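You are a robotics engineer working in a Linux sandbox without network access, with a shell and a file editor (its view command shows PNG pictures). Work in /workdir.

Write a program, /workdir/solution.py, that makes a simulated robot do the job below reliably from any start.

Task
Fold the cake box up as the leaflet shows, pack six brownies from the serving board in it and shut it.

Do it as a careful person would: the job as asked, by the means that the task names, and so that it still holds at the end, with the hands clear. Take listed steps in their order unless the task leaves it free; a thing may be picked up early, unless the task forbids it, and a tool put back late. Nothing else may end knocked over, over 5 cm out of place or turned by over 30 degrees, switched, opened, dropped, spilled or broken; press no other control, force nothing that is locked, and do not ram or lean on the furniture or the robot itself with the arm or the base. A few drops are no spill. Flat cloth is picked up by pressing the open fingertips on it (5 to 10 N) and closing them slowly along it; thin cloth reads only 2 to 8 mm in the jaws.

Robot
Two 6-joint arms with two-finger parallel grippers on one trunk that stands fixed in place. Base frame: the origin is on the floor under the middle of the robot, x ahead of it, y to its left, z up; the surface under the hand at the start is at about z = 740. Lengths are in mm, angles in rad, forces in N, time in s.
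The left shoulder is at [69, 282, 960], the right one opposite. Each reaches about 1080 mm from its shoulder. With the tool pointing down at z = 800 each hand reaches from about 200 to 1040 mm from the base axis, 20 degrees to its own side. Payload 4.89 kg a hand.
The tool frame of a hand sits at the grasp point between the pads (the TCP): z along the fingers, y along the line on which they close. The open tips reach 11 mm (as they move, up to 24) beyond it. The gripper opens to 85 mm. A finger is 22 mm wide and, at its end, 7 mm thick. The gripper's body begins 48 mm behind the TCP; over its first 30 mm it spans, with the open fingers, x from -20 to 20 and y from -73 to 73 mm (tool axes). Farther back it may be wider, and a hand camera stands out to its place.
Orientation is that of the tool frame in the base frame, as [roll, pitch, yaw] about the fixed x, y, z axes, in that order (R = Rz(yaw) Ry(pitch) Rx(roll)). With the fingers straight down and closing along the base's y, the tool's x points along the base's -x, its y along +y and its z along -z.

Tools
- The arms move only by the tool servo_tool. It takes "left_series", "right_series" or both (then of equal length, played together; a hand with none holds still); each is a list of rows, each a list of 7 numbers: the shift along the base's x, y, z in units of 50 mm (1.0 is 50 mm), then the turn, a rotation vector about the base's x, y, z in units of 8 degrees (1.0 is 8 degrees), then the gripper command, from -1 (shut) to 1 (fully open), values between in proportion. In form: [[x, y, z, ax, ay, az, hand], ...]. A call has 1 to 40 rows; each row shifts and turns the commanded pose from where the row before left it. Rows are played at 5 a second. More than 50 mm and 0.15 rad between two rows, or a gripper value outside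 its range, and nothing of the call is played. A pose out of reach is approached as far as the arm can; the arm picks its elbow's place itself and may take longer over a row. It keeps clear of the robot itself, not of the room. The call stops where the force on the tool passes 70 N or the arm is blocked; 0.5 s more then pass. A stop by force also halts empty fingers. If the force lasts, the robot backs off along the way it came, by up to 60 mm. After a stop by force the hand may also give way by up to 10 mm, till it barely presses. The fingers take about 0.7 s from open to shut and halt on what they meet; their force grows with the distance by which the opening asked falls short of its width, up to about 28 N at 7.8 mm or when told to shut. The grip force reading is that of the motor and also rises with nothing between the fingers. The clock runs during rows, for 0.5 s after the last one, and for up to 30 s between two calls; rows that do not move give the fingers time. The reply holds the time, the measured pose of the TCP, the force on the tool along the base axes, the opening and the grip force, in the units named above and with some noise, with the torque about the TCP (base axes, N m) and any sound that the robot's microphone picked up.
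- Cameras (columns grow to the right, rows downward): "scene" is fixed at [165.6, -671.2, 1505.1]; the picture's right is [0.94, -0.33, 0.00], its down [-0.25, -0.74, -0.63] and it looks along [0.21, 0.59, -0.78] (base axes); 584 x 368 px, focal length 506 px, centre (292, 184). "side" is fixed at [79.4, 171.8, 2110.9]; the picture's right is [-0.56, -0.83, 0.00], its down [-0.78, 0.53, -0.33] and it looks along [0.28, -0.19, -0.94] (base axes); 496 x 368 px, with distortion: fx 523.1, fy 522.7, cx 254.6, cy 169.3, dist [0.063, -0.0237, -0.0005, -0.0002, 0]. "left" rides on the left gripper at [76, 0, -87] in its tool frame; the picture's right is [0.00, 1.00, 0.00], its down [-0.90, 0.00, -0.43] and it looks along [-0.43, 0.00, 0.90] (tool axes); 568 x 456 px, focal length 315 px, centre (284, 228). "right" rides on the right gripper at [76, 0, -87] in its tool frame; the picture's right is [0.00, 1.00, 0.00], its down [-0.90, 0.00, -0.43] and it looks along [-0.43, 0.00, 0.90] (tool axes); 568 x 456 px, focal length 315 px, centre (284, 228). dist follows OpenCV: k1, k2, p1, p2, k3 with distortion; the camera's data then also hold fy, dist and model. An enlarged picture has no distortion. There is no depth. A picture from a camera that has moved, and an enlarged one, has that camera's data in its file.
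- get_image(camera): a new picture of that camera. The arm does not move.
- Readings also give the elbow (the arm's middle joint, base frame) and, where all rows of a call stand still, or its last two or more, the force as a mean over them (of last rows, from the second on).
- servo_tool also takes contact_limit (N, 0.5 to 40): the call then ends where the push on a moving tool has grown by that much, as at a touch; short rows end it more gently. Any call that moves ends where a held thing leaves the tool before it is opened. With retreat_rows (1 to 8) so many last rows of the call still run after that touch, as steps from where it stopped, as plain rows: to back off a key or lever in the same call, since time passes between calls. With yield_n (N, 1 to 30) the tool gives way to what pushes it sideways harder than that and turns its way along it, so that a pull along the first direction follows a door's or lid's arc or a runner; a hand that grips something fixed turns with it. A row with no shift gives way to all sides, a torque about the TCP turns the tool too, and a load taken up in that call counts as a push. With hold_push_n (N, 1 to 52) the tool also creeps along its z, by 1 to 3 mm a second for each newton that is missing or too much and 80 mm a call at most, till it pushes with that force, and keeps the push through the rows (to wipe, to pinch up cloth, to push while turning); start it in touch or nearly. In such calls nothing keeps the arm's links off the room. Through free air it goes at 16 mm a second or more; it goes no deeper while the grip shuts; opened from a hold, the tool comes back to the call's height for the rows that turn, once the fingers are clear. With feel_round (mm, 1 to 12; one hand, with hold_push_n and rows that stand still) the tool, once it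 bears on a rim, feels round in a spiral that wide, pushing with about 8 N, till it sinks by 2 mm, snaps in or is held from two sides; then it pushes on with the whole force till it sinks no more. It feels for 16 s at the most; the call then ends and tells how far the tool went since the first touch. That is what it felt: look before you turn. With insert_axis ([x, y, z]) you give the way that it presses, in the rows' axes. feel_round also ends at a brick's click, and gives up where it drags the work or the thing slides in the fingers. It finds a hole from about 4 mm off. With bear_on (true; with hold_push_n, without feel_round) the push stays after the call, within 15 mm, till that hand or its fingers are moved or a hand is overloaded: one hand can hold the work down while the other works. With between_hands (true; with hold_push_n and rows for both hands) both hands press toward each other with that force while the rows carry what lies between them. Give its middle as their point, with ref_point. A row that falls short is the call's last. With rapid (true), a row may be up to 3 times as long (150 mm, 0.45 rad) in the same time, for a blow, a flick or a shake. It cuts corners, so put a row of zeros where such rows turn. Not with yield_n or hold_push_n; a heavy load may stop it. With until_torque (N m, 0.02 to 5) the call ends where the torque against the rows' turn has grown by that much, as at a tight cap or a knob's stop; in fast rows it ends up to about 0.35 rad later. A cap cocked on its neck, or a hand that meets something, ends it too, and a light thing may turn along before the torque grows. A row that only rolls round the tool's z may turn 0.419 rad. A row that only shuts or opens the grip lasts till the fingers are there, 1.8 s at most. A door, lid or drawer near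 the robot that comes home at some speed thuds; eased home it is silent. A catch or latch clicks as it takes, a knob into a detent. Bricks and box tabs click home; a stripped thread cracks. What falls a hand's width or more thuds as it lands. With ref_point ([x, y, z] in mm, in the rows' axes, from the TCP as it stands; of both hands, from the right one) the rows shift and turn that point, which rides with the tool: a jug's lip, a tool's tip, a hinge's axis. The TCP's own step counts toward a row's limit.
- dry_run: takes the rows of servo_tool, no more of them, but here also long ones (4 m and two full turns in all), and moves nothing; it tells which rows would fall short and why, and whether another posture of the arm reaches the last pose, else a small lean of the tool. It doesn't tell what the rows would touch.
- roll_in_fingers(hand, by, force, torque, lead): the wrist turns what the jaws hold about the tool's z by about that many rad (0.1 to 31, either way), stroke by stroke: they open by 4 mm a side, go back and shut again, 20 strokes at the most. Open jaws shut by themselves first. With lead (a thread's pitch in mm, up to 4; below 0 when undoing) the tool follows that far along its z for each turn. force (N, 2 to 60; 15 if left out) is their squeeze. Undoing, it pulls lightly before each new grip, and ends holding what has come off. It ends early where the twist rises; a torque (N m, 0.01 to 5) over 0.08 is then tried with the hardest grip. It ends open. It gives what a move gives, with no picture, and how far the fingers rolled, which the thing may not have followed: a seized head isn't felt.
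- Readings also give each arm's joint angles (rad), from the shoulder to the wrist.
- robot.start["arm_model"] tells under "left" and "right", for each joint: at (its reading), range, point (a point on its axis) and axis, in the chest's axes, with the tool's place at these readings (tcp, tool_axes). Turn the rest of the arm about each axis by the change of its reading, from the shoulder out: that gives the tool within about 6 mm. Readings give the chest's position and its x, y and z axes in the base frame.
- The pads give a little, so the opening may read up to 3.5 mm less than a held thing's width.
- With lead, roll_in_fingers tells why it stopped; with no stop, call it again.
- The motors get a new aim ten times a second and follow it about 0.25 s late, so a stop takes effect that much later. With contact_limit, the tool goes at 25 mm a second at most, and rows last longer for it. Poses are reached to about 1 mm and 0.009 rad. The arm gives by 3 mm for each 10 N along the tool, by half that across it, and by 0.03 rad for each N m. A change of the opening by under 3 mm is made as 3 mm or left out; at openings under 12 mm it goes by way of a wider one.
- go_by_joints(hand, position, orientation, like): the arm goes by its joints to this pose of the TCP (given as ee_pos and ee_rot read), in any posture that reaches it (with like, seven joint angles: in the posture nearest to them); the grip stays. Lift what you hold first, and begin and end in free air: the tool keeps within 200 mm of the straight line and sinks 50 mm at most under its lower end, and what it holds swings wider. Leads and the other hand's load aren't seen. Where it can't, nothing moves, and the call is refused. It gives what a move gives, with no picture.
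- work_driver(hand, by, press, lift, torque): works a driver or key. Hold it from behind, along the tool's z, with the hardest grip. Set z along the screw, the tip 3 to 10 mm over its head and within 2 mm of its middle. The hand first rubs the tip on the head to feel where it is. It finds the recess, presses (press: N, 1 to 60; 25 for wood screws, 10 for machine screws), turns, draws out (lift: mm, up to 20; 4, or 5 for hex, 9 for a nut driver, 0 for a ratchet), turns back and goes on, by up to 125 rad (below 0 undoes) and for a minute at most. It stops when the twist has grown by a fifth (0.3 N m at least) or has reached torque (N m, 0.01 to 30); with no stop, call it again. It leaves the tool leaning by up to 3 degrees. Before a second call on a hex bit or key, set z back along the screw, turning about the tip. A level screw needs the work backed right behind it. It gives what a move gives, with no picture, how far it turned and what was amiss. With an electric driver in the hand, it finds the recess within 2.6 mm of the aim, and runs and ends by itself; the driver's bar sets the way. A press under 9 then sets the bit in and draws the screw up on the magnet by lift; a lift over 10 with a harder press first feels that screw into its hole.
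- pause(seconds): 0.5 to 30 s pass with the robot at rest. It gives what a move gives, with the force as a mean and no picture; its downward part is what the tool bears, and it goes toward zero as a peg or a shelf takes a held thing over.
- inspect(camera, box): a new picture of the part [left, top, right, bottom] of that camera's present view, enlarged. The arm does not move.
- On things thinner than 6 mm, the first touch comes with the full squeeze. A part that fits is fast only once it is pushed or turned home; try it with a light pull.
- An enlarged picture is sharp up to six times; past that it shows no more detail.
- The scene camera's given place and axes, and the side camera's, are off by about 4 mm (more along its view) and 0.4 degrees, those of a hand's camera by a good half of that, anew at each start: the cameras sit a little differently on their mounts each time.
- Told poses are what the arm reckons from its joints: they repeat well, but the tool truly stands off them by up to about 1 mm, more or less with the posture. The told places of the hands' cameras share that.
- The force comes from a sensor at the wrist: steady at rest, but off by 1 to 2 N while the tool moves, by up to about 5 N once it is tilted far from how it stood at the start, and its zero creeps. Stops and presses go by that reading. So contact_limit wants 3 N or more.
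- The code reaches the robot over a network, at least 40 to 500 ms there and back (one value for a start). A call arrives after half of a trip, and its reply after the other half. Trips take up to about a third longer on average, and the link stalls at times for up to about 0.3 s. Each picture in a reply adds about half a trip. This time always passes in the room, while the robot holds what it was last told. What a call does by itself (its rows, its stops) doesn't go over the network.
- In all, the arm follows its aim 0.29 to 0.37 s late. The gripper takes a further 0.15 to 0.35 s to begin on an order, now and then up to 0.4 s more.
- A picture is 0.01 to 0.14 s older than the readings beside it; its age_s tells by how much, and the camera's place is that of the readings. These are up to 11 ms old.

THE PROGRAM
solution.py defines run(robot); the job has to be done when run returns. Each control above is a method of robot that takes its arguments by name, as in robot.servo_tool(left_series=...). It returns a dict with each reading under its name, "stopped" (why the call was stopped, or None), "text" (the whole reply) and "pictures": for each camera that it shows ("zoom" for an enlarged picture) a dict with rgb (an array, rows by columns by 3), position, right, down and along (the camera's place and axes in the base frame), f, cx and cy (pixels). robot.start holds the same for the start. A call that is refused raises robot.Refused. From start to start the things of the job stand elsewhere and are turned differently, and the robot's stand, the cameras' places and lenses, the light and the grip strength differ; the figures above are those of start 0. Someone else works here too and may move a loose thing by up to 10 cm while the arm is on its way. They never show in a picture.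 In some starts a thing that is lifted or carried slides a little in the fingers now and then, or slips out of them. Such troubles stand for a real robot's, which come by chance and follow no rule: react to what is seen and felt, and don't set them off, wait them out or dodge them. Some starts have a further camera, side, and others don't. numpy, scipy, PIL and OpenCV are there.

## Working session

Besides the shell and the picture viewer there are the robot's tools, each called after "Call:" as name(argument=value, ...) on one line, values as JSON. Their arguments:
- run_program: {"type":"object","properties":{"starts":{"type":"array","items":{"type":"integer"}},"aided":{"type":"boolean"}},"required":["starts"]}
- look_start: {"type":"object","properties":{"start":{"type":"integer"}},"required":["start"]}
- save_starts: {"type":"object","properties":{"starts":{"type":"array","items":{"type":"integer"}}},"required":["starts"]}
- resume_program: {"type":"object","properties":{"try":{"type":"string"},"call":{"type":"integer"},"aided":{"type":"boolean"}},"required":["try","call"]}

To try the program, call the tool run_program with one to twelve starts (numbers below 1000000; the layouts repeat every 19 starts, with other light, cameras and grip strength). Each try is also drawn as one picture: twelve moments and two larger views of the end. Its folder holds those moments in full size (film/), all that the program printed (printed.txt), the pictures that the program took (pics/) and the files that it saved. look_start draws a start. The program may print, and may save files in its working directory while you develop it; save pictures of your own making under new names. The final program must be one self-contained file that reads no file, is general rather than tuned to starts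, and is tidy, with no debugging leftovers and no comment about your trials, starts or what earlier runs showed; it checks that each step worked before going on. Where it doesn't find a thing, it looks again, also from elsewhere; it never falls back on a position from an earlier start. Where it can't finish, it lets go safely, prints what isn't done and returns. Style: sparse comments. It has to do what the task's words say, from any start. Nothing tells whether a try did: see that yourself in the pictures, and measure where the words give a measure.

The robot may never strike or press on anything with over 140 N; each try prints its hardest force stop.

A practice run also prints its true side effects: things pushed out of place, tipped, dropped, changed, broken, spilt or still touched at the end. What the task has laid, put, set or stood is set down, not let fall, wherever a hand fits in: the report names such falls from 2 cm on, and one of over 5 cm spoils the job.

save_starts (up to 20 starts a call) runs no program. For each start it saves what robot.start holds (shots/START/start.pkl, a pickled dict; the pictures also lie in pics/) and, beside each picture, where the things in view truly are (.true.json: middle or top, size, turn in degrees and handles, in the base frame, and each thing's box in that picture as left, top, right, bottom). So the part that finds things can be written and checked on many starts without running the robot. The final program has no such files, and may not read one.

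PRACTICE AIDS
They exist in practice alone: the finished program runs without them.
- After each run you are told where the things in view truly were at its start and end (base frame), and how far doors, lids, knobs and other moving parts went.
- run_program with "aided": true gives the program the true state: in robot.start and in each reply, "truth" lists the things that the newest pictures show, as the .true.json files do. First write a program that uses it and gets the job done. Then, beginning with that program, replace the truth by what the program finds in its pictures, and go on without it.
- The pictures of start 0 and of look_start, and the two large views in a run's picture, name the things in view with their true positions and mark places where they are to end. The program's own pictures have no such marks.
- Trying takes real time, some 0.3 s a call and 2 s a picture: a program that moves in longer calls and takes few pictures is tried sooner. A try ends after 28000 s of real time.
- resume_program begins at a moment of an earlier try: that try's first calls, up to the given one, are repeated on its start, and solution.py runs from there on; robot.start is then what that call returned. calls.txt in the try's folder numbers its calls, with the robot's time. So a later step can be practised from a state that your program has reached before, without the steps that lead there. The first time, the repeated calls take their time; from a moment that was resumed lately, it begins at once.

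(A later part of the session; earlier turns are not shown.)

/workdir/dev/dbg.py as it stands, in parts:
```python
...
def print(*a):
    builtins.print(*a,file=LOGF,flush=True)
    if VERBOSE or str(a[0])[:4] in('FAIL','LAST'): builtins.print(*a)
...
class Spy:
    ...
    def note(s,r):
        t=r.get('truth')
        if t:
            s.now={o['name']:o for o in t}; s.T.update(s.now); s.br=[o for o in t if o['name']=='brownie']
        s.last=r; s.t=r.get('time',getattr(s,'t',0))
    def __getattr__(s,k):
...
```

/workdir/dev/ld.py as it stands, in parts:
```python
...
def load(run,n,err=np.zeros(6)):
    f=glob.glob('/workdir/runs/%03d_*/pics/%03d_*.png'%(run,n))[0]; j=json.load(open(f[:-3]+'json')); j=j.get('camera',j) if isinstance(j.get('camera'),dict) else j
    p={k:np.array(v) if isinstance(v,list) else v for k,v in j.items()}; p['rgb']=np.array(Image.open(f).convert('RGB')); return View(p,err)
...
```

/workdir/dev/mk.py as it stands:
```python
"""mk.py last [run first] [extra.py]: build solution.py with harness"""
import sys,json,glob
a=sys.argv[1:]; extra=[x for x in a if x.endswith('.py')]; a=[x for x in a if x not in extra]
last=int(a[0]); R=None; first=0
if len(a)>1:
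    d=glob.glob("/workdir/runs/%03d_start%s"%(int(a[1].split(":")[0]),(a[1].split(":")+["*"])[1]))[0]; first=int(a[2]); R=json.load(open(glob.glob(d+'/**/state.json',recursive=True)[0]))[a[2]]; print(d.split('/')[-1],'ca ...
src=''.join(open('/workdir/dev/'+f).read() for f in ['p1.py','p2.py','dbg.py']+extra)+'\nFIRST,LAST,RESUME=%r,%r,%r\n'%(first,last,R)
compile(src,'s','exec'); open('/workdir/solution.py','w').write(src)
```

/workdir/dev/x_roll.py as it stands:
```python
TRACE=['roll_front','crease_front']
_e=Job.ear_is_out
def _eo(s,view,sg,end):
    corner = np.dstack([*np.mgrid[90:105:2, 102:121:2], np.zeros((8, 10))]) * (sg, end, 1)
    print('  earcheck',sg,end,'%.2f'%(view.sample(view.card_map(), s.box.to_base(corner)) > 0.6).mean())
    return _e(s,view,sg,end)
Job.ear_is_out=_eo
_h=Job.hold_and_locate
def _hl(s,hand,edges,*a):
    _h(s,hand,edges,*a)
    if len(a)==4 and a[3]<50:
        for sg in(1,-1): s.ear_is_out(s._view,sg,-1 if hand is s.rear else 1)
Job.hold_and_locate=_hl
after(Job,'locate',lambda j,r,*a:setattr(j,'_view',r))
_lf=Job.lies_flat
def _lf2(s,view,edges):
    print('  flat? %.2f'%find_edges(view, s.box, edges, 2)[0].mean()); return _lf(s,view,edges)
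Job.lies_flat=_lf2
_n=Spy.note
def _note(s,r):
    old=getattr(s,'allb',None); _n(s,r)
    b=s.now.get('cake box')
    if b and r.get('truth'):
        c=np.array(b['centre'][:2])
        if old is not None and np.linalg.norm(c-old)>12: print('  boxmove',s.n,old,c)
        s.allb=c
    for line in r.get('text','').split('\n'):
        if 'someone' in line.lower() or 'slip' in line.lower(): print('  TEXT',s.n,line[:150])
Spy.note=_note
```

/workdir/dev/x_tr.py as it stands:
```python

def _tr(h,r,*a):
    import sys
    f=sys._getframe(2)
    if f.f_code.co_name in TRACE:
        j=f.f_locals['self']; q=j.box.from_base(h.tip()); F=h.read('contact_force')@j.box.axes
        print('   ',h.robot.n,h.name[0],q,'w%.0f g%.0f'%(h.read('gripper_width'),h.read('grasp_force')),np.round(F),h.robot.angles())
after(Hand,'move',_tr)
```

Call:
run_program(starts=[0,1,2,3,4,5], aided=true)

```text
start 0: the program crashed; ended at 0 s after 0 calls; force stops 0; side effects: none; picture: runs/063_start0/film.png
truly, at the start (base frame, mm): cake box middle [374.0, -56.0, 742.0], turned 175.0 degrees; brownie middle [551.0, 113.0, 759.0], turned -96.0 degrees; cake box inside top [373.0, -57.0, 743.0], turned 175.0 degrees; brownie middle [552.0, 40.0, 759.0], turned -91.0 degrees; brownie middle [551.0, 185.0, 759.0], turned -89.0 degrees; brownie middle [545.0, -175.0, 759.0], turned -90.0 degrees; brownie middle [544.0, -31.0, 759.0], turned -87.0 degrees; brownie middle [544.0, -103.0, 759.0], turned -94.0 degrees; fir tree middle [649.0, 438.0, 790.0], turned -90.0 degrees; fence panel middle [605.0, 438.0, 766.0], turned -90.0 degrees; snowman head middle [553.0, 413.0, 767.0], turned -90.0 degrees; snowman body middle [553.0, 463.0, 766.0], turned -90.0 degrees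; fir tree middle [649.0, 532.0, 790.0], turned -90.0 degrees; candy stick middle [553.0, 511.0, 776.0], turned -90.0 degrees; leaflet middle [737.0, -6.0, 873.0], turned -89.0 degrees; slotted rack middle [565.0, 485.0, 750.0], turned -90.0 degrees
truly, at the end (base frame, mm): cake box middle [374.0, -56.0, 742.0], turned 175.0 degrees; brownie middle [551.0, 113.0, 759.0], turned -96.0 degrees; cake box inside top [373.0, -57.0, 743.0], turned 175.0 degrees; brownie middle [552.0, 40.0, 759.0], turned -91.0 degrees; brownie middle [551.0, 185.0, 759.0], turned -89.0 degrees; brownie middle [545.0, -175.0, 759.0], turned -90.0 degrees; brownie middle [544.0, -31.0, 759.0], turned -87.0 degrees; brownie middle [544.0, -103.0, 759.0], turned -94.0 degrees; fir tree middle [649.0, 438.0, 790.0], turned -90.0 degrees; fence panel middle [605.0, 438.0, 766.0], turned -90.0 degrees; snowman head middle [553.0, 413.0, 767.0], turned -90.0 degrees; snowman body middle [553.0, 463.0, 766.0], turned -90.0 degrees; fir tree middle [649.0, 532.0, 790.0], turned -90.0 degrees; candy stick middle [553.0, 511.0, 776.0], turned -90.0 degrees; leaflet middle [737.0, -6.0, 873.0], turned -89.0 degrees; slotted rack middle [565.0, 485.0, 750.0], turned -90.0 degrees
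Traceback (most recent call last):
  File "solution.py", line 1064, in run
    spy=Spy(robot,RESUME['call'] if RESUME else 0)
  File "solution.py", line 1032, in __init__
    def __init__(s,robot,n): s.r=robot; s.n=n; s.start=dict(robot.start); s.Refused=robot.Refused; s.T={}; s.now={}; s.br=[]; s.note(robot.start); s.maxf=0
                                                                                                                              ~~~~~~^^^^^^^^^^^^^
  File "solution.py", line 1111, in _note
    if old is not None and np.linalg.norm(c-old)>12: print('  boxmove',s.n,old,c)
                                          ~^~~~
TypeError: unsupported operand type(s) for -: 'float' and 'function'

start 1: the program crashed; ended at 0 s after 0 calls; force stops 0; side effects: none; picture: runs/063_start1/film.png
truly, at the start (base frame, mm): cake box middle [567.0, 21.0, 742.0], turned -50.0 degrees; brownie middle [810.0, 8.0, 759.0], turned -135.0 degrees; cake box inside top [569.0, 22.0, 743.0], turned -50.0 degrees; brownie middle [623.0, -212.0, 759.0], turned -129.0 degrees; brownie middle [854.0, 64.0, 759.0], turned -128.0 degrees; brownie middle [713.0, -99.0, 759.0], turned -126.0 degrees; brownie middle [765.0, -49.0, 759.0], turned -130.0 degrees; brownie middle [668.0, -156.0, 759.0], turned -133.0 degrees; cake box left back ear middle [584.0, 166.0, 742.0], turned to 0.0 degrees (shut 90.0, open 0.0); cake box left side middle [503.0, 99.0, 742.0], turned to -0.0 degrees (shut 90.0, open 0.0); cake box right front ear middle [549.0, -125.0, 742.0], turned to -0.0 degrees (shut 90.0, open 0.0); leaflet middle [820.0, -332.0, 873.0], turned -131.0 degrees; cake box back wall middle [649.0, 89.0, 742.0], turned to -0.1 degrees (shut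 90.0, open 0.0); cake box left lid wing middle [670.0, 225.0, 741.0], turned to 0.0 degrees (shut 90.0, open 0.0); cake box left front ear middle [420.0, 30.0, 742.0], turned to -0.0 degrees (shut 90.0, open 0.0); cake box lid middle [727.0, 153.0, 741.0], turned to 0.1 degrees (shut 90.0, open 0.0)
truly, at the end (base frame, mm): cake box middle [567.0, 21.0, 742.0], turned -50.0 degrees; brownie middle [810.0, 8.0, 759.0], turned -135.0 degrees; cake box inside top [569.0, 22.0, 743.0], turned -50.0 degrees; brownie middle [623.0, -212.0, 759.0], turned -129.0 degrees; brownie middle [854.0, 64.0, 759.0], turned -128.0 degrees; brownie middle [713.0, -99.0, 759.0], turned -126.0 degrees; brownie middle [765.0, -49.0, 759.0], turned -130.0 degrees; brownie middle [668.0, -156.0, 759.0], turned -133.0 degrees; cake box left back ear middle [584.0, 166.0, 742.0], turned to 0.0 degrees (shut 90.0, open 0.0); cake box left side middle [503.0, 99.0, 742.0], turned to -0.0 degrees (shut 90.0, open 0.0); cake box right front ear middle [549.0, -125.0, 742.0], turned to -0.0 degrees (shut 90.0, open 0.0); leaflet middle [820.0, -332.0, 873.0], turned -131.0 degrees; cake box back wall middle [649.0, 89.0, 742.0], turned to -0.1 degrees (shut 90.0, open 0.0); cake box left lid wing middle [670.0, 225.0, 741.0], turned to 0.0 degrees (shut 90.0, open 0.0); cake box left front ear middle [420.0, 30.0, 742.0], turned to -0.0 degrees (shut 90.0, open 0.0); cake box lid middle [727.0, 153.0, 741.0], turned to 0.1 degrees (shut 90.0, open 0.0)
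truly, parts that move: cake box left back ear turns from 90 (shut) to 0 (open) degrees: 0 at the start, 0 to 0 on the way, 0 at the end; cake box left side turns from 90 (shut) to 0 (open) degrees: -0 at the start, -0 to -0 on the way, -0 at the end; cake box right front ear turns from 90 (shut) to 0 (open) degrees: -0 at the start, -0 to -0 on the way, -0 at the end; cake box back wall turns from 90 (shut) to 0 (open) degrees: -0.1 at the start, -0.1 to -0.1 on the way, -0.1 at the end; cake box left lid wing turns from 90 (shut) to 0 (open) degrees: 0 at the start, 0 to 0 on the way, 0 at the end; cake box left front ear turns from 90 (shut) to 0 (open) degrees: -0 at the start, -0 to -0 on the way, -0 at the end; cake box lid turns from 90 (shut) to 0 (open) degrees: 0.1 at the start, 0.1 to 0.1 on the way, 0.1 at the end
Traceback (most recent call last):
  File "solution.py", line 1064, in run
    spy=Spy(robot,RESUME['call'] if RESUME else 0)
  File "solution.py", line 1032, in __init__
    def __init__(s,robot,n): s.r=robot; s.n=n; s.start=dict(robot.start); s.Refused=robot.Refused; s.T={}; s.now={}; s.br=[]; s.note(robot.start); s.maxf=0
                                                                                                                              ~~~~~~^^^^^^^^^^^^^
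  File "solution.py", line 1111, in _note
    if old is not None and np.linalg.norm(c-old)>12: print('  boxmove',s.n,old,c)
                                          ~^~~~
TypeError: unsupported operand type(s) for -: 'float' and 'function'

start 2: the program crashed; ended at 0 s after 0 calls; force stops 0; side effects: none; picture: runs/063_start2/film.png
truly, at the start (base frame, mm): cake box middle [568.0, 36.0, 741.0], turned 102.0 degrees; brownie middle [892.0, 58.0, 759.0], turned -134.0 degrees; cake box inside top [566.0, 36.0, 743.0], turned 102.0 degrees; brownie middle [791.0, -45.0, 759.0], turned -136.0 degrees; brownie middle [842.0, 7.0, 759.0], turned -141.0 degrees; brownie middle [734.0, -89.0, 759.0], turned -132.0 degrees; brownie middle [632.0, -191.0, 759.0], turned -135.0 degrees; brownie middle [683.0, -140.0, 759.0], turned -139.0 degrees; cake box right front ear middle [652.0, 157.0, 741.0], turned to 0.0 degrees (shut 90.0, open 0.0); cake box right side middle [547.0, 136.0, 741.0], turned to 0.0 degrees (shut 90.0, open 0.0); cake box front wall middle [672.0, 58.0, 741.0], turned to -0.0 degrees (shut 90.0, open 0.0); cake box wall top middle [694.0, 63.0, 741.0], turned to -0.0 degrees (shut 90.0, open 0.0); cake box inner wall middle [716.0, 67.0, 741.0], turned to -0.0 degrees (shut 90.0, open 0.0); cake box left side middle [588.0, -63.0, 741.0], turned to 0.0 degrees (shut 90.0, open 0.0); cake box left back ear middle [485.0, -84.0, 741.0], turned to 0.0 degrees (shut 90.0, open 0.0); cake box right back ear middle [444.0, 114.0, 741.0], turned to 0.0 degrees (shut 90.0, open 0.0)
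truly, at the end (base frame, mm): cake box middle [568.0, 36.0, 741.0], turned 102.0 degrees; brownie middle [892.0, 58.0, 759.0], turned -134.0 degrees; cake box inside top [566.0, 36.0, 743.0], turned 102.0 degrees; brownie middle [791.0, -45.0, 759.0], turned -136.0 degrees; brownie middle [842.0, 7.0, 759.0], turned -141.0 degrees; brownie middle [734.0, -89.0, 759.0], turned -132.0 degrees; brownie middle [632.0, -191.0, 759.0], turned -135.0 degrees; brownie middle [683.0, -140.0, 759.0], turned -139.0 degrees; cake box right front ear middle [652.0, 157.0, 741.0], turned to 0.0 degrees (shut 90.0, open 0.0); cake box right side middle [547.0, 136.0, 741.0], turned to 0.0 degrees (shut 90.0, open 0.0); cake box front wall middle [672.0, 58.0, 741.0], turned to -0.0 degrees (shut 90.0, open 0.0); cake box wall top middle [694.0, 63.0, 741.0], turned to -0.0 degrees (shut 90.0, open 0.0); cake box inner wall middle [716.0, 67.0, 741.0], turned to -0.0 degrees (shut 90.0, open 0.0); cake box left side middle [588.0, -63.0, 741.0], turned to 0.0 degrees (shut 90.0, open 0.0); cake box left back ear middle [485.0, -84.0, 741.0], turned to 0.0 degrees (shut 90.0, open 0.0); cake box right back ear middle [444.0, 114.0, 741.0], turned to 0.0 degrees (shut 90.0, open 0.0)
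truly, parts that move: cake box right front ear turns from 90 (shut) to 0 (open) degrees: 0 at the start, 0 to 0 on the way, 0 at the end; cake box right side turns from 90 (shut) to 0 (open) degrees: 0 at the start, 0 to 0 on the way, 0 at the end; cake box front wall turns from 90 (shut) to 0 (open) degrees: -0 at the start, -0 to -0 on the way, -0 at the end; cake box wall top turns from 90 (shut) to 0 (open) degrees: -0 at the start, -0 to -0 on the way, -0 at the end; cake box inner wall turns from 90 (shut) to 0 (open) degrees: -0 at the start, -0 to -0 on the way, -0 at the end; cake box left side turns from 90 (shut) to 0 (open) degrees: 0 at the start, 0 to 0 on the way, 0 at the end; cake box left back ear turns from 90 (shut) to 0 (open) degrees: 0 at the start, 0 to 0 on the way, 0 at the end; cake box right back ear turns from 90 (shut) to 0 (open) degrees: 0 at the start, 0 to 0 on the way, 0 at the end
Traceback (most recent call last):
  File "solution.py", line 1064, in run
    spy=Spy(robot,RESUME['call'] if RESUME else 0)
  File "solution.py", line 1032, in __init__
    def __init__(s,robot,n): s.r=robot; s.n=n; s.start=dict(robot.start); s.Refused=robot.Refused; s.T={}; s.now={}; s.br=[]; s.note(robot.start); s.maxf=0
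                                                                                                                              ~~~~~~^^^^^^^^^^^^^
  File "solution.py", line 1111, in _note
    if old is not None and np.linalg.norm(c-old)>12: print('  boxmove',s.n,old,c)
                                          ~^~~~
TypeError: unsupported operand type(s) for -: 'float' and 'function'

start 3: the program crashed; ended at 0 s after 0 calls; force stops 0; side effects: none; picture: runs/063_start3/film.png
truly, at the start (base frame, mm): cake box middle [659.0, 134.0, 741.0], turned 113.0 degrees; brownie middle [728.0, -91.0, 759.0], turned -136.0 degrees; cake box inside top [658.0, 133.0, 743.0], turned 113.0 degrees; brownie middle [671.0, -136.0, 759.0], turned -132.0 degrees; brownie middle [779.0, -40.0, 759.0], turned -141.0 degrees; brownie middle [569.0, -238.0, 759.0], turned -135.0 degrees; brownie middle [620.0, -187.0, 759.0], turned -139.0 degrees; brownie middle [830.0, 11.0, 759.0], turned -134.0 degrees; cake box right back ear middle [523.0, 186.0, 741.0], turned to 0.0 degrees (shut 90.0, open 0.0); cake box right side middle [620.0, 227.0, 741.0], turned to 0.0 degrees (shut 90.0, open 0.0); cake box back wall middle [562.0, 93.0, 741.0], turned to -0.0 degrees (shut 90.0, open 0.0); cake box right lid wing middle [430.0, 137.0, 741.0], turned to 0.0 degrees (shut 90.0, open 0.0); cake box lid middle [469.0, 53.0, 741.0], turned to 0.0 degrees (shut 90.0, open 0.0); cake box right front ear middle [719.0, 269.0, 741.0], turned to 0.0 degrees (shut 90.0, open 0.0); cake box left back ear middle [602.0, 0.0, 741.0], turned to 0.0 degrees (shut 90.0, open 0.0); cake box front wall middle [757.0, 176.0, 741.0], turned to -0.0 degrees (shut 90.0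, open 0.0)
truly, at the end (base frame, mm): cake box middle [659.0, 134.0, 741.0], turned 113.0 degrees; brownie middle [728.0, -91.0, 759.0], turned -136.0 degrees; cake box inside top [658.0, 133.0, 743.0], turned 113.0 degrees; brownie middle [671.0, -136.0, 759.0], turned -132.0 degrees; brownie middle [779.0, -40.0, 759.0], turned -141.0 degrees; brownie middle [569.0, -238.0, 759.0], turned -135.0 degrees; brownie middle [620.0, -187.0, 759.0], turned -139.0 degrees; brownie middle [830.0, 11.0, 759.0], turned -134.0 degrees; cake box right back ear middle [523.0, 186.0, 741.0], turned to 0.0 degrees (shut 90.0, open 0.0); cake box right side middle [620.0, 227.0, 741.0], turned to 0.0 degrees (shut 90.0, open 0.0); cake box back wall middle [562.0, 93.0, 741.0], turned to -0.0 degrees (shut 90.0, open 0.0); cake box right lid wing middle [430.0, 137.0, 741.0], turned to 0.0 degrees (shut 90.0, open 0.0); cake box lid middle [469.0, 53.0, 741.0], turned to 0.0 degrees (shut 90.0, open 0.0); cake box right front ear middle [719.0, 269.0, 741.0], turned to 0.0 degrees (shut 90.0, open 0.0); cake box left back ear middle [602.0, 0.0, 741.0], turned to 0.0 degrees (shut 90.0, open 0.0); cake box front wall middle [757.0, 176.0, 741.0], turned to -0.0 degrees (shut 90.0, open 0.0)
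truly, parts that move: cake box right back ear turns from 90 (shut) to 0 (open) degrees: 0 at the start, 0 to 0 on the way, 0 at the end; cake box right side turns from 90 (shut) to 0 (open) degrees: 0 at the start, 0 to 0 on the way, 0 at the end; cake box back wall turns from 90 (shut) to 0 (open) degrees: -0 at the start, -0 to -0 on the way, -0 at the end; cake box right lid wing turns from 90 (shut) to 0 (open) degrees: 0 at the start, 0 to 0 on the way, 0 at the end; cake box lid turns from 90 (shut) to 0 (open) degrees: 0 at the start, 0 to 0 on the way, 0 at the end; cake box right front ear turns from 90 (shut) to 0 (open) degrees: 0 at the start, 0 to 0 on the way, 0 at the end; cake box left back ear turns from 90 (shut) to 0 (open) degrees: 0 at the start, 0 to 0 on the way, 0 at the end; cake box front wall turns from 90 (shut) to 0 (open) degrees: -0 at the start, -0 to -0 on the way, -0 at the end
Traceback (most recent call last):
  File "solution.py", line 1064, in run
    spy=Spy(robot,RESUME['call'] if RESUME else 0)
  File "solution.py", line 1032, in __init__
    def __init__(s,robot,n): s.r=robot; s.n=n; s.start=dict(robot.start); s.Refused=robot.Refused; s.T={}; s.now={}; s.br=[]; s.note(robot.start); s.maxf=0
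                                                                                                                              ~~~~~~^^^^^^^^^^^^^
  File "solution.py", line 1111, in _note
    if old is not None and np.linalg.norm(c-old)>12: print('  boxmove',s.n,old,c)
                                          ~^~~~
TypeError: unsupported operand type(s) for -: 'float' and 'function'

start 4: the program crashed; ended at 0 s after 0 calls; force stops 0; side effects: none; picture: runs/063_start4/film.png
truly, at the start (base frame, mm): cake box middle [506.0, -77.0, 741.0], turned 174.0 degrees; brownie middle [724.0, 91.0, 759.0], turned -87.0 degrees; cake box inside top [506.0, -79.0, 743.0], turned 174.0 degrees; brownie middle [760.0, -194.0, 759.0], turned -81.0 degrees; brownie middle [735.0, 20.0, 759.0], turned -82.0 degrees; brownie middle [713.0, 163.0, 759.0], turned -80.0 degrees; brownie middle [738.0, -52.0, 759.0], turned -78.0 degrees; brownie middle [749.0, -123.0, 759.0], turned -85.0 degrees; cake box left lid wing middle [577.0, -295.0, 741.0], turned to 0.0 degrees (shut 90.0, open 0.0); cake box left back ear middle [596.0, -192.0, 741.0], turned to 0.0 degrees (shut 90.0, open 0.0); cake box lid middle [486.0, -284.0, 741.0], turned to 0.0 degrees (shut 90.0, open 0.0); cake box lid flap middle [476.0, -380.0, 741.0], turned to 0.0 degrees (shut 90.0, open 0.0); cake box back wall middle [496.0, -183.0, 741.0], turned to -0.0 degrees (shut 90.0, open 0.0); cake box left side middle [607.0, -87.0, 741.0], turned to 0.0 degrees (shut 90.0, open 0.0); cake box right lid wing middle [394.0, -277.0, 741.0], turned to 0.0 degrees (shut 90.0, open 0.0); snowman head middle [753.0, 413.0, 767.0], turned -90.0 degrees
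truly, at the end (base frame, mm): cake box middle [506.0, -77.0, 741.0], turned 174.0 degrees; brownie middle [724.0, 91.0, 759.0], turned -87.0 degrees; cake box inside top [506.0, -79.0, 743.0], turned 174.0 degrees; brownie middle [760.0, -194.0, 759.0], turned -81.0 degrees; brownie middle [735.0, 20.0, 759.0], turned -82.0 degrees; brownie middle [713.0, 163.0, 759.0], turned -80.0 degrees; brownie middle [738.0, -52.0, 759.0], turned -78.0 degrees; brownie middle [749.0, -123.0, 759.0], turned -85.0 degrees; cake box left lid wing middle [577.0, -295.0, 741.0], turned to 0.0 degrees (shut 90.0, open 0.0); cake box left back ear middle [596.0, -192.0, 741.0], turned to 0.0 degrees (shut 90.0, open 0.0); cake box lid middle [486.0, -284.0, 741.0], turned to 0.0 degrees (shut 90.0, open 0.0); cake box lid flap middle [476.0, -380.0, 741.0], turned to 0.0 degrees (shut 90.0, open 0.0); cake box back wall middle [496.0, -183.0, 741.0], turned to -0.0 degrees (shut 90.0, open 0.0); cake box left side middle [607.0, -87.0, 741.0], turned to 0.0 degrees (shut 90.0, open 0.0); cake box right lid wing middle [394.0, -277.0, 741.0], turned to 0.0 degrees (shut 90.0, open 0.0); snowman head middle [753.0, 413.0, 767.0], turned -90.0 degrees
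truly, parts that move: cake box left lid wing turns from 90 (shut) to 0 (open) degrees: 0 at the start, 0 to 0 on the way, 0 at the end; cake box left back ear turns from 90 (shut) to 0 (open) degrees: 0 at the start, 0 to 0 on the way, 0 at the end; cake box lid turns from 90 (shut) to 0 (open) degrees: 0 at the start, 0 to 0 on the way, 0 at the end; cake box lid flap turns from 90 (shut) to 0 (open) degrees: 0 at the start, 0 to 0 on the way, 0 at the end; cake box back wall turns from 90 (shut) to 0 (open) degrees: -0 at the start, -0 to -0 on the way, -0 at the end; cake box left side turns from 90 (shut) to 0 (open) degrees: 0 at the start, 0 to 0 on the way, 0 at the end; cake box right lid wing turns from 90 (shut) to 0 (open) degrees: 0 at the start, 0 to 0 on the way, 0 at the end
Traceback (most recent call last):
  File "solution.py", line 1064, in run
    spy=Spy(robot,RESUME['call'] if RESUME else 0)
  File "solution.py", line 1032, in __init__
    def __init__(s,robot,n): s.r=robot; s.n=n; s.start=dict(robot.start); s.Refused=robot.Refused; s.T={}; s.now={}; s.br=[]; s.note(robot.start); s.maxf=0
                                                                                                                              ~~~~~~^^^^^^^^^^^^^
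  File "solution.py", line 1111, in _note
    if old is not None and np.linalg.norm(c-old)>12: print('  boxmove',s.n,old,c)
                                          ~^~~~
TypeError: unsupported operand type(s) for -: 'float' and 'function'

start 5: the program crashed; ended at 0 s after 0 calls; force stops 0; side effects: none; picture: runs/063_start5/film.png
truly, at the start (base frame, mm): cake box middle [694.0, 188.0, 741.0], turned 138.0 degrees; brownie middle [669.0, -122.0, 759.0], turned -137.0 degrees; cake box inside top [693.0, 186.0, 743.0], turned 138.0 degrees; brownie middle [821.0, 31.0, 759.0], turned -139.0 degrees; brownie middle [869.0, 85.0, 759.0], turned -132.0 degrees; brownie middle [620.0, -176.0, 759.0], turned -133.0 degrees; brownie middle [717.0, -69.0, 759.0], turned -130.0 degrees; brownie middle [772.0, -22.0, 759.0], turned -134.0 degrees; cake box right side middle [619.0, 256.0, 741.0], turned to 0.0 degrees (shut 90.0, open 0.0); cake box right front ear middle [692.0, 335.0, 741.0], turned to 0.0 degrees (shut 90.0, open 0.0); cake box front wall middle [766.0, 266.0, 741.0], turned to -0.0 degrees (shut 90.0, open 0.0); cake box wall top middle [781.0, 283.0, 741.0], turned to 0.0 degrees (shut 90.0, open 0.0); cake box inner wall middle [796.0, 299.0, 741.0], turned to 0.0 degrees (shut 90.0, open 0.0); cake box right back ear middle [548.0, 178.0, 741.0], turned to 0.0 degrees (shut 90.0, open 0.0); cake box back wall middle [622.0, 109.0, 741.0], turned to -0.0 degrees (shut 90.0, open 0.0); cake box lid flap middle [489.0, -36.0, 741.0], turned to 0.0 degrees (shut 90.0, open 0.0)
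truly, at the end (base frame, mm): cake box middle [694.0, 188.0, 741.0], turned 138.0 degrees; brownie middle [669.0, -122.0, 759.0], turned -137.0 degrees; cake box inside top [693.0, 186.0, 743.0], turned 138.0 degrees; brownie middle [821.0, 31.0, 759.0], turned -139.0 degrees; brownie middle [869.0, 85.0, 759.0], turned -132.0 degrees; brownie middle [620.0, -176.0, 759.0], turned -133.0 degrees; brownie middle [717.0, -69.0, 759.0], turned -130.0 degrees; brownie middle [772.0, -22.0, 759.0], turned -134.0 degrees; cake box right side middle [619.0, 256.0, 741.0], turned to 0.0 degrees (shut 90.0, open 0.0); cake box right front ear middle [692.0, 335.0, 741.0], turned to 0.0 degrees (shut 90.0, open 0.0); cake box front wall middle [766.0, 266.0, 741.0], turned to -0.0 degrees (shut 90.0, open 0.0); cake box wall top middle [781.0, 283.0, 741.0], turned to 0.0 degrees (shut 90.0, open 0.0); cake box inner wall middle [796.0, 299.0, 741.0], turned to 0.0 degrees (shut 90.0, open 0.0); cake box right back ear middle [548.0, 178.0, 741.0], turned to 0.0 degrees (shut 90.0, open 0.0); cake box back wall middle [622.0, 109.0, 741.0], turned to -0.0 degrees (shut 90.0, open 0.0); cake box lid flap middle [489.0, -36.0, 741.0], turned to 0.0 degrees (shut 90.0, open 0.0)
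truly, parts that move: cake box right side turns from 90 (shut) to 0 (open) degrees: 0 at the start, 0 to 0 on the way, 0 at the end; cake box right front ear turns from 90 (shut) to 0 (open) degrees: 0 at the start, 0 to 0 on the way, 0 at the end; cake box front wall turns from 90 (shut) to 0 (open) degrees: -0 at the start, -0 to -0 on the way, -0 at the end; cake box wall top turns from 90 (shut) to 0 (open) degrees: 0 at the start, 0 to 0 on the way, 0 at the end; cake box inner wall turns from 90 (shut) to 0 (open) degrees: 0 at the start, 0 to 0 on the way, 0 at the end; cake box right back ear turns from 90 (shut) to 0 (open) degrees: 0 at the start, 0 to 0 on the way, 0 at the end; cake box back wall turns from 90 (shut) to 0 (open) degrees: -0 at the start, -0 to -0 on the way, -0 at the end; cake box lid flap turns from 90 (shut) to 0 (open) degrees: 0 at the start, 0 to 0 on the way, 0 at the end
Traceback (most recent call last):
  File "solution.py", line 1064, in run
    spy=Spy(robot,RESUME['call'] if RESUME else 0)
  File "solution.py", line 1032, in __init__
    def __init__(s,robot,n): s.r=robot; s.n=n; s.start=dict(robot.start); s.Refused=robot.Refused; s.T={}; s.now={}; s.br=[]; s.note(robot.start); s.maxf=0
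                                                                                                                              ~~~~~~^^^^^^^^^^^^^
  File "solution.py", line 1111, in _note
    if old is not None and np.linalg.norm(c-old)>12: print('  boxmove',s.n,old,c)
                                          ~^~~~
TypeError: unsupported operand type(s) for -: 'float' and 'function'
```

```bash
cd /workdir/dev; sed -i "s/old=getattr(s,'allb',None)/old=s.__dict__.get('allb')/" x_roll.py; sed -i "s/getattr(s,'t',0)/s.__dict__.get('t',0)/" dbg.py
cat > smoke.py <<'E'
"""run solution.py against a dummy robot that replays the start; catches typos early"""
import pickle,runpy,os,json,numpy as np
os.chdir('/tmp')
class R:
    class Refused(Exception): pass
    def __init__(s):
        s.start=pickle.load(open('/workdir/shots/0/start.pkl','rb')); s.n=0
        s.start['truth']=[dict(name='cake box',centre=[374,-56,742],yaw=175,tilt=0)]
    def __getattr__(s,k):
        def f(**a):
            s.n+=1
            if s.n>12: raise s.Refused('smoke end')
            return dict(s.start,stopped=None,text='')
        return f
runpy.run_path('/workdir/solution.py')['run'](R()); print('smoke ok')
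E
python mk.py 7 x_tr.py x_roll.py; python smoke.py 2>&1 | tail -5 | cut -c1-300
```

```text
FAIL Refused('smoke end') call 12  [('survey', 547), ('calibrate', 553), ('locate', 515), ('scene', 490), ('f', 1040), ('f', 12)]
smoke ok
```

Call:
run_program(starts=[0,1,2,3], aided=true)

```text
start 0: the program ran to its end; ended at 876 s after 345 calls; force stops 0; side effects: none; picture: runs/064_start0/film.png
truly, at the start (base frame, mm): cake box middle [374.0, -56.0, 742.0], turned 175.0 degrees; brownie middle [551.0, 113.0, 759.0], turned -96.0 degrees; cake box inside top [373.0, -57.0, 743.0], turned 175.0 degrees; brownie middle [552.0, 40.0, 759.0], turned -91.0 degrees; brownie middle [551.0, 185.0, 759.0], turned -89.0 degrees; brownie middle [545.0, -175.0, 759.0], turned -90.0 degrees; brownie middle [544.0, -31.0, 759.0], turned -87.0 degrees; brownie middle [544.0, -103.0, 759.0], turned -94.0 degrees; fir tree middle [649.0, 438.0, 790.0], turned -90.0 degrees; fence panel middle [605.0, 438.0, 766.0], turned -90.0 degrees; snowman head middle [553.0, 413.0, 767.0], turned -90.0 degrees; snowman body middle [553.0, 463.0, 766.0], turned -90.0 degrees; fir tree middle [649.0, 532.0, 790.0], turned -90.0 degrees; candy stick middle [553.0, 511.0, 776.0], turned -90.0 degrees; leaflet middle [737.0, -6.0, 873.0], turned -89.0 degrees; slotted rack middle [565.0, 485.0, 750.0], turned -90.0 degrees
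truly, at the end (base frame, mm): cake box middle [356.0, 63.0, 742.0], turned -179.0 degrees; brownie middle [311.0, 89.0, 754.0], turned -89.0 degrees; cake box inside top [356.0, 61.0, 743.0], turned -179.0 degrees; brownie middle [354.0, 90.0, 754.0], turned -89.0 degrees; brownie middle [399.0, 91.0, 754.0], turned -89.0 degrees; brownie middle [311.0, 28.0, 754.0], turned -89.0 degrees; brownie middle [355.0, 29.0, 754.0], turned -89.0 degrees; brownie middle [400.0, 30.0, 754.0], turned -89.0 degrees; cake box wall top middle [354.0, 146.0, 780.0], turned to 95.3 degrees (shut 90.0, open 0.0); cake box inner wall middle [354.0, 143.0, 761.0], turned to 85.0 degrees (shut 90.0, open 0.0); cake box front wall middle [354.0, 150.0, 761.0], turned to 89.3 degrees (shut 90.0, open 0.0); cake box lid flap middle [354.0, 138.0, 759.0], turned to 82.3 degrees (shut 90.0, open 0.0); cake box left front ear middle [412.0, 147.0, 761.0], turned to 89.5 degrees (shut 90.0, open 0.0); cake box right front ear middle [297.0, 145.0, 761.0], turned to 89.5 degrees (shut 90.0, open 0.0); cake box lid middle [356.0, 56.0, 777.0], turned to 95.4 degrees (shut 90.0, open 0.0); cake box left lid wing middle [432.0, 59.0, 762.0], turned to 92.4 degrees (shut 90.0, open 0.0)
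truly, parts that move: cake box left back ear turns from 90 (shut) to 0 (open) degrees: 0 at the start, -51.2 to 159.8 on the way, 89.3 at the end; cake box left lid wing turns from 90 (shut) to 0 (open) degrees: 0 at the start, 0 to 172 on the way, 92.4 at the end; cake box left side turns from 90 (shut) to 0 (open) degrees: -0 at the start, -0 to 152.6 on the way, 89.8 at the end; cake box inner wall turns from 90 (shut) to 0 (open) degrees: 0 at the start, 0 to 109 on the way, 85 at the end; cake box lid flap turns from 90 (shut) to 0 (open) degrees: -0 at the start, -0 to 100.6 on the way, 82.3 at the end; cake box lid turns from 90 (shut) to 0 (open) degrees: 0.1 at the start, -0.6 to 95.4 on the way, 95.4 at the end; cake box back wall turns from 90 (shut) to 0 (open) degrees: -0.1 at the start, -0.4 to 90.6 on the way, 86.9 at the end; cake box right back ear turns from 90 (shut) to 0 (open) degrees: 0 at the start, -35.9 to 158.5 on the way, 89.3 at the end
FAIL Stuck('the box could not be held by its front wall') call 345 fw=89 inw=85 Lfe=90 Llidwg=92 lid=95 lidflap=82 Rfe=90 wtop=95 [('shut', 1011), ('tuck_in', 976)]

start 1: the program ran to its end; ended at 876 s after 317 calls; force stops 0; side effects: none; picture: runs/064_start1/film.png
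truly, at the start (base frame, mm): cake box middle [567.0, 21.0, 742.0], turned -50.0 degrees; brownie middle [810.0, 8.0, 759.0], turned -135.0 degrees; cake box inside top [569.0, 22.0, 743.0], turned -50.0 degrees; brownie middle [623.0, -212.0, 759.0], turned -129.0 degrees; brownie middle [854.0, 64.0, 759.0], turned -128.0 degrees; brownie middle [713.0, -99.0, 759.0], turned -126.0 degrees; brownie middle [765.0, -49.0, 759.0], turned -130.0 degrees; brownie middle [668.0, -156.0, 759.0], turned -133.0 degrees; cake box left back ear middle [584.0, 166.0, 742.0], turned to 0.0 degrees (shut 90.0, open 0.0); cake box left side middle [503.0, 99.0, 742.0], turned to -0.0 degrees (shut 90.0, open 0.0); cake box right front ear middle [549.0, -125.0, 742.0], turned to -0.0 degrees (shut 90.0, open 0.0); leaflet middle [820.0, -332.0, 873.0], turned -131.0 degrees; cake box back wall middle [649.0, 89.0, 742.0], turned to -0.1 degrees (shut 90.0, open 0.0); cake box left lid wing middle [670.0, 225.0, 741.0], turned to 0.0 degrees (shut 90.0, open 0.0); cake box left front ear middle [420.0, 30.0, 742.0], turned to -0.0 degrees (shut 90.0, open 0.0); cake box lid middle [727.0, 153.0, 741.0], turned to 0.1 degrees (shut 90.0, open 0.0)
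truly, at the end (base frame, mm): cake box middle [593.0, 50.0, 741.0], turned -41.0 degrees; brownie middle [539.0, 57.0, 754.0], turned -130.0 degrees; cake box inside top [594.0, 51.0, 743.0], turned -41.0 degrees; brownie middle [573.0, 27.0, 754.0], turned -131.0 degrees; brownie middle [607.0, -1.0, 754.0], turned -130.0 degrees; brownie middle [578.0, 102.0, 754.0], turned -131.0 degrees; brownie middle [612.0, 73.0, 754.0], turned -130.0 degrees; brownie middle [645.0, 44.0, 754.0], turned -131.0 degrees; cake box left back ear middle [602.0, 152.0, 761.0], turned to 89.2 degrees (shut 90.0, open 0.0); leaflet middle [820.0, -332.0, 873.0], turned -131.0 degrees; cake box left lid wing middle [538.0, 103.0, 765.0], turned to 92.7 degrees (shut 90.0, open 0.0); cake box left side middle [531.0, 103.0, 761.0], turned to 89.7 degrees (shut 90.0, open 0.0)
truly, parts that move: cake box left back ear turns from 90 (shut) to 0 (open) degrees: 0 at the start, -35.8 to 154.9 on the way, 89.2 at the end; cake box left side turns from 90 (shut) to 0 (open) degrees: -0 at the start, -0 to 148.6 on the way, 89.7 at the end; cake box right front ear turns from 90 (shut) to 0 (open) degrees: -0 at the start, -57.8 to 153.7 on the way, 89.5 at the end; cake box back wall turns from 90 (shut) to 0 (open) degrees: -0.1 at the start, -0.1 to 90.6 on the way, 86.8 at the end; cake box left lid wing turns from 90 (shut) to 0 (open) degrees: 0 at the start, 0 to 172 on the way, 92.7 at the end; cake box left front ear turns from 90 (shut) to 0 (open) degrees: -0 at the start, -35.8 to 159.9 on the way, 89.5 at the end; cake box lid turns from 90 (shut) to 0 (open) degrees: 0.1 at the start, -0.6 to 93.5 on the way, 93.5 at the end; cake box inner wall turns from 90 (shut) to 0 (open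) degrees: 0 at the start, 0 to 98.4 on the way, 84.6 at the end
LAST 7 shutting call 317 t875 Lbe=89 Llidwg=93 Ls=90

start 2: the program ran to its end; ended at 996 s after 381 calls; force stops 0; side effects: none; picture: runs/064_start2/film.png
truly, at the start (base frame, mm): cake box middle [568.0, 36.0, 741.0], turned 102.0 degrees; brownie middle [892.0, 58.0, 759.0], turned -134.0 degrees; cake box inside top [566.0, 36.0, 743.0], turned 102.0 degrees; brownie middle [791.0, -45.0, 759.0], turned -136.0 degrees; brownie middle [842.0, 7.0, 759.0], turned -141.0 degrees; brownie middle [734.0, -89.0, 759.0], turned -132.0 degrees; brownie middle [632.0, -191.0, 759.0], turned -135.0 degrees; brownie middle [683.0, -140.0, 759.0], turned -139.0 degrees; cake box right front ear middle [652.0, 157.0, 741.0], turned to 0.0 degrees (shut 90.0, open 0.0); cake box right side middle [547.0, 136.0, 741.0], turned to 0.0 degrees (shut 90.0, open 0.0); cake box front wall middle [672.0, 58.0, 741.0], turned to -0.0 degrees (shut 90.0, open 0.0); cake box wall top middle [694.0, 63.0, 741.0], turned to -0.0 degrees (shut 90.0, open 0.0); cake box inner wall middle [716.0, 67.0, 741.0], turned to -0.0 degrees (shut 90.0, open 0.0); cake box left side middle [588.0, -63.0, 741.0], turned to 0.0 degrees (shut 90.0, open 0.0); cake box left back ear middle [485.0, -84.0, 741.0], turned to 0.0 degrees (shut 90.0, open 0.0); cake box right back ear middle [444.0, 114.0, 741.0], turned to 0.0 degrees (shut 90.0, open 0.0)
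truly, at the end (base frame, mm): cake box middle [656.0, 100.0, 742.0], turned 135.0 degrees; brownie middle [645.0, 154.0, 754.0], turned -135.0 degrees; cake box inside top [655.0, 99.0, 743.0], turned 135.0 degrees; brownie middle [676.0, 121.0, 754.0], turned -135.0 degrees; brownie middle [708.0, 89.0, 754.0], turned -135.0 degrees; brownie middle [603.0, 112.0, 754.0], turned -135.0 degrees; brownie middle [635.0, 79.0, 754.0], turned -135.0 degrees; brownie middle [667.0, 47.0, 754.0], turned -135.0 degrees; cake box right side middle [598.0, 157.0, 761.0], turned to 89.8 degrees (shut 90.0, open 0.0)
truly, parts that move: cake box right front ear turns from 90 (shut) to 0 (open) degrees: 0 at the start, -49.1 to 156.2 on the way, 89.5 at the end; cake box right side turns from 90 (shut) to 0 (open) degrees: 0 at the start, 0 to 152 on the way, 89.8 at the end; cake box front wall turns from 90 (shut) to 0 (open) degrees: -0 at the start, -0 to 90.6 on the way, 89.3 at the end; cake box wall top turns from 90 (shut) to 0 (open) degrees: -0 at the start, -0.6 to 132.8 on the way, 95.4 at the end; cake box inner wall turns from 90 (shut) to 0 (open) degrees: -0 at the start, -0.5 to 101.2 on the way, 85.1 at the end; cake box left side turns from 90 (shut) to 0 (open) degrees: 0 at the start, 0 to 147.7 on the way, 89.8 at the end; cake box left back ear turns from 90 (shut) to 0 (open) degrees: 0 at the start, -32.1 to 154.8 on the way, 89.3 at the end; cake box right back ear turns from 90 (shut) to 0 (open) degrees: 0 at the start, -49.1 to 159.8 on the way, 89.3 at the end
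FAIL Stuck('the lid did not stay shut') call 381 Rs=90 [('shut', 1014)]

start 3: the program ran to its end; ended at 1109 s after 458 calls; force stops 0; side effects: brownie broken; picture: runs/064_start3/film.png
truly, at the start (base frame, mm): cake box middle [659.0, 134.0, 741.0], turned 113.0 degrees; brownie middle [728.0, -91.0, 759.0], turned -136.0 degrees; cake box inside top [658.0, 133.0, 743.0], turned 113.0 degrees; brownie middle [671.0, -136.0, 759.0], turned -132.0 degrees; brownie middle [779.0, -40.0, 759.0], turned -141.0 degrees; brownie middle [569.0, -238.0, 759.0], turned -135.0 degrees; brownie middle [620.0, -187.0, 759.0], turned -139.0 degrees; brownie middle [830.0, 11.0, 759.0], turned -134.0 degrees; cake box right back ear middle [523.0, 186.0, 741.0], turned to 0.0 degrees (shut 90.0, open 0.0); cake box right side middle [620.0, 227.0, 741.0], turned to 0.0 degrees (shut 90.0, open 0.0); cake box back wall middle [562.0, 93.0, 741.0], turned to -0.0 degrees (shut 90.0, open 0.0); cake box right lid wing middle [430.0, 137.0, 741.0], turned to 0.0 degrees (shut 90.0, open 0.0); cake box lid middle [469.0, 53.0, 741.0], turned to 0.0 degrees (shut 90.0, open 0.0); cake box right front ear middle [719.0, 269.0, 741.0], turned to 0.0 degrees (shut 90.0, open 0.0); cake box left back ear middle [602.0, 0.0, 741.0], turned to 0.0 degrees (shut 90.0, open 0.0); cake box front wall middle [757.0, 176.0, 741.0], turned to -0.0 degrees (shut 90.0, open 0.0)
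truly, at the end (base frame, mm): cake box middle [652.0, 107.0, 742.0], turned 134.0 degrees; brownie middle [643.0, 161.0, 754.0], turned -135.0 degrees; cake box inside top [651.0, 106.0, 743.0], turned 134.0 degrees; brownie middle [674.0, 129.0, 754.0], turned -135.0 degrees; brownie middle [705.0, 96.0, 754.0], turned -136.0 degrees; brownie middle [599.0, 118.0, 754.0], turned -135.0 degrees; brownie middle [631.0, 86.0, 754.0], turned -136.0 degrees; brownie middle [662.0, 54.0, 754.0], turned -135.0 degrees; cake box wall top middle [711.0, 165.0, 780.0], turned to 95.3 degrees (shut 90.0, open 0.0); cake box front wall middle [714.0, 168.0, 761.0], turned to 89.3 degrees (shut 90.0, open 0.0); cake box inner wall middle [709.0, 163.0, 761.0], turned to 85.0 degrees (shut 90.0, open 0.0); cake box lid flap middle [706.0, 160.0, 759.0], turned to 82.2 degrees (shut 90.0, open 0.0); cake box left front ear middle [752.0, 124.0, 761.0], turned to 89.5 degrees (shut 90.0, open 0.0); cake box right front ear middle [671.0, 206.0, 761.0], turned to 89.5 degrees (shut 90.0, open 0.0); cake box lid middle [647.0, 102.0, 777.0], turned to 95.4 degrees (shut 90.0, open 0.0); cake box left lid wing middle [702.0, 49.0, 762.0], turned to 92.3 degrees (shut 90.0, open 0.0)
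truly, parts that move: cake box right back ear turns from 90 (shut) to 0 (open) degrees: 0 at the start, -55.3 to 160.8 on the way, 89.3 at the end; cake box right side turns from 90 (shut) to 0 (open) degrees: 0 at the start, 0 to 153.8 on the way, 89.8 at the end; cake box back wall turns from 90 (shut) to 0 (open) degrees: -0 at the start, -0.1 to 90.6 on the way, 86.9 at the end; cake box right lid wing turns from 90 (shut) to 0 (open) degrees: 0 at the start, 0 to 172 on the way, 92 at the end; cake box lid turns from 90 (shut) to 0 (open) degrees: 0 at the start, -1.2 to 95.4 on the way, 95.4 at the end; cake box right front ear turns from 90 (shut) to 0 (open) degrees: 0 at the start, -55.3 to 157.3 on the way, 89.5 at the end; cake box left back ear turns from 90 (shut) to 0 (open) degrees: 0 at the start, -26.6 to 155.6 on the way, 89.3 at the end; cake box front wall turns from 90 (shut) to 0 (open) degrees: -0 at the start, -0 to 91.1 on the way, 89.3 at the end
FAIL Stuck('the box could not be held by its front wall') call 458 fw=89 inw=85 Lfe=90 Llidwg=92 lid=95 lidflap=82 Rfe=90 wtop=95 [('shut', 1011), ('tuck_in', 976)]
```

```bash
cd /workdir; for s in 0 1 2 3; do echo == $s; grep -E "earcheck|flat\?|boxmove|TEXT" runs/064_start$s/log.txt | sed 's/earcheck/e/; s/flat?/f/' | tr -s ' \n' ' '; echo; grep -c "heard" runs/064_start$s/log.txt; done; sed -n '/DONE 5/,$p' runs/064_start3/log.txt | sed 's/[LR][bf]e=[0-9]* //g; s/[LR]s=[0-9]* //g' | cut -c1-110
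```

```text
== 0
 f 0.00 boxmove 48 [373. -56.] [354. 58.] f 0.01 e 1 1 0.00 e -1 1 0.41 e -1 1 0.00 e 1 1 0.00 e 1 -1 0.04 e -1 -1 0.61 e 1 -1 0.00 e -1 -1 0.00 e 1 -1 0.00 e -1 -1 0.00 boxmove 152 [355. 58.] [355. -30.] boxmove 154 [355. -30.] [355. 42.] f 0.00 f 0.00 
1
== 1
 f 0.00 boxmove 57 [570. 18.] [591. 50.] f 0.00 e 1 1 0.23 e -1 1 0.44 e -1 1 0.00 e 1 1 0.00 e 1 -1 0.00 e -1 -1 0.44 e 1 -1 0.00 e -1 -1 0.00 e 1 -1 0.00 e -1 -1 0.00 boxmove 160 [593. 52.] [649. 116.] boxmove 162 [649. 116.] [603. 63.] f 1.00 
1
== 2
 f 0.00 boxmove 50 [569. 37.] [651. 96.] f 0.03 e 1 1 0.00 e -1 1 0.82 e -1 1 0.00 e 1 1 0.00 e 1 -1 0.00 e -1 -1 0.97 e 1 -1 0.00 e -1 -1 0.00 e 1 -1 0.00 e -1 -1 0.00 boxmove 162 [653. 98.] [591. 37.] boxmove 164 [591. 37.] [642. 87.] boxmove 166 [642. 87.] [653. 98.] f 0.00 f 0.00 f 0.00 
1
== 3
 f 0.01 boxmove 48 [662. 131.] [644. 102.] f 0.01 e 1 1 0.00 e -1 1 0.97 e -1 1 0.00 e 1 1 0.00 e 1 -1 0.25 e -1 -1 1.00 e 1 -1 0.00 e -1 -1 0.00 e 1 -1 0.00 e -1 -1 0.00 boxmove 153 [645. 103.] [583. 44.] boxmove 155 [583. 44.] [634. 93.] boxmove 157 [634. 93.] [646. 104.] f 0.00 f 0.00 
1
DONE 5 the lid's wings and flap call 196 t569 bw=29 lid=-1 Rlidwg=93 wtop=88
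  loc 198 l [1.6 1. ] -0.1 f30 fw=89 inw=91 wtop=88
  loc 214 l [1.5 0.7] -0.1 f27 fw=89 inw=91 wtop=88
  loc 227 l [1.3 0.8] -0.1 f28 fw=89 inw=91 wtop=88
  loc 240 l [1.5 0.7] -0.2 f30 fw=89 inw=91 wtop=88
  STOP 247 stopped in row 6 (left hand): the held thing left the tool; the commanded pose is now the measured 
  loc 253 l [1.7 0.9] -0.1 f28 fw=89 inw=91 wtop=88
  loc 266 l [1.5 0.8] -0.2 f29 fw=89 inw=91 wtop=88
  loc 279 l [1.4 0.8] -0.1 f30 fw=89 inw=91 wtop=88
  loc 295 l [1.7 0.7] -0.1 f30 fw=89 inw=91 wtop=88
  loc 311 l [1.4 0.8] -0.1 f29 fw=89 inw=91 wtop=88
  loc 327 l [1.7 1. ] -0.2 f29 fw=89 inw=91 wtop=88
  loc 343 l [1.8 0.7] -0.1 f30 fw=89 inw=91 wtop=88
  loc 359 l [1.6 1. ] -0.1 f27 fw=89 inw=91 wtop=88
  loc 375 l [1.6 0.9] -0.2 f30 fw=89 inw=91 wtop=88
  loc 391 l [1.7 0.8] -0.1 f28 fw=89 inw=91 wtop=88
DONE 6 packing call 391 t917 fw=89 inw=91 wtop=88
  loc 418 l [ -2.4 -12.8] -0.6 f22 bw=87 inw=85 Llidwg=92 lid=94 lidflap=85 Rlidwg=92 wtop=94
  flat? 0.00
  loc 449 l [  3.4 -14.6] -0.6 f12 bw=87 Llidwg=92 lid=95 Rlidwg=92 wtop=95
  flat? 0.00
FAIL Stuck('the box could not be held by its front wall') call 458 fw=89 inw=85 Llidwg=92 lid=95 lidflap=82 wt
```

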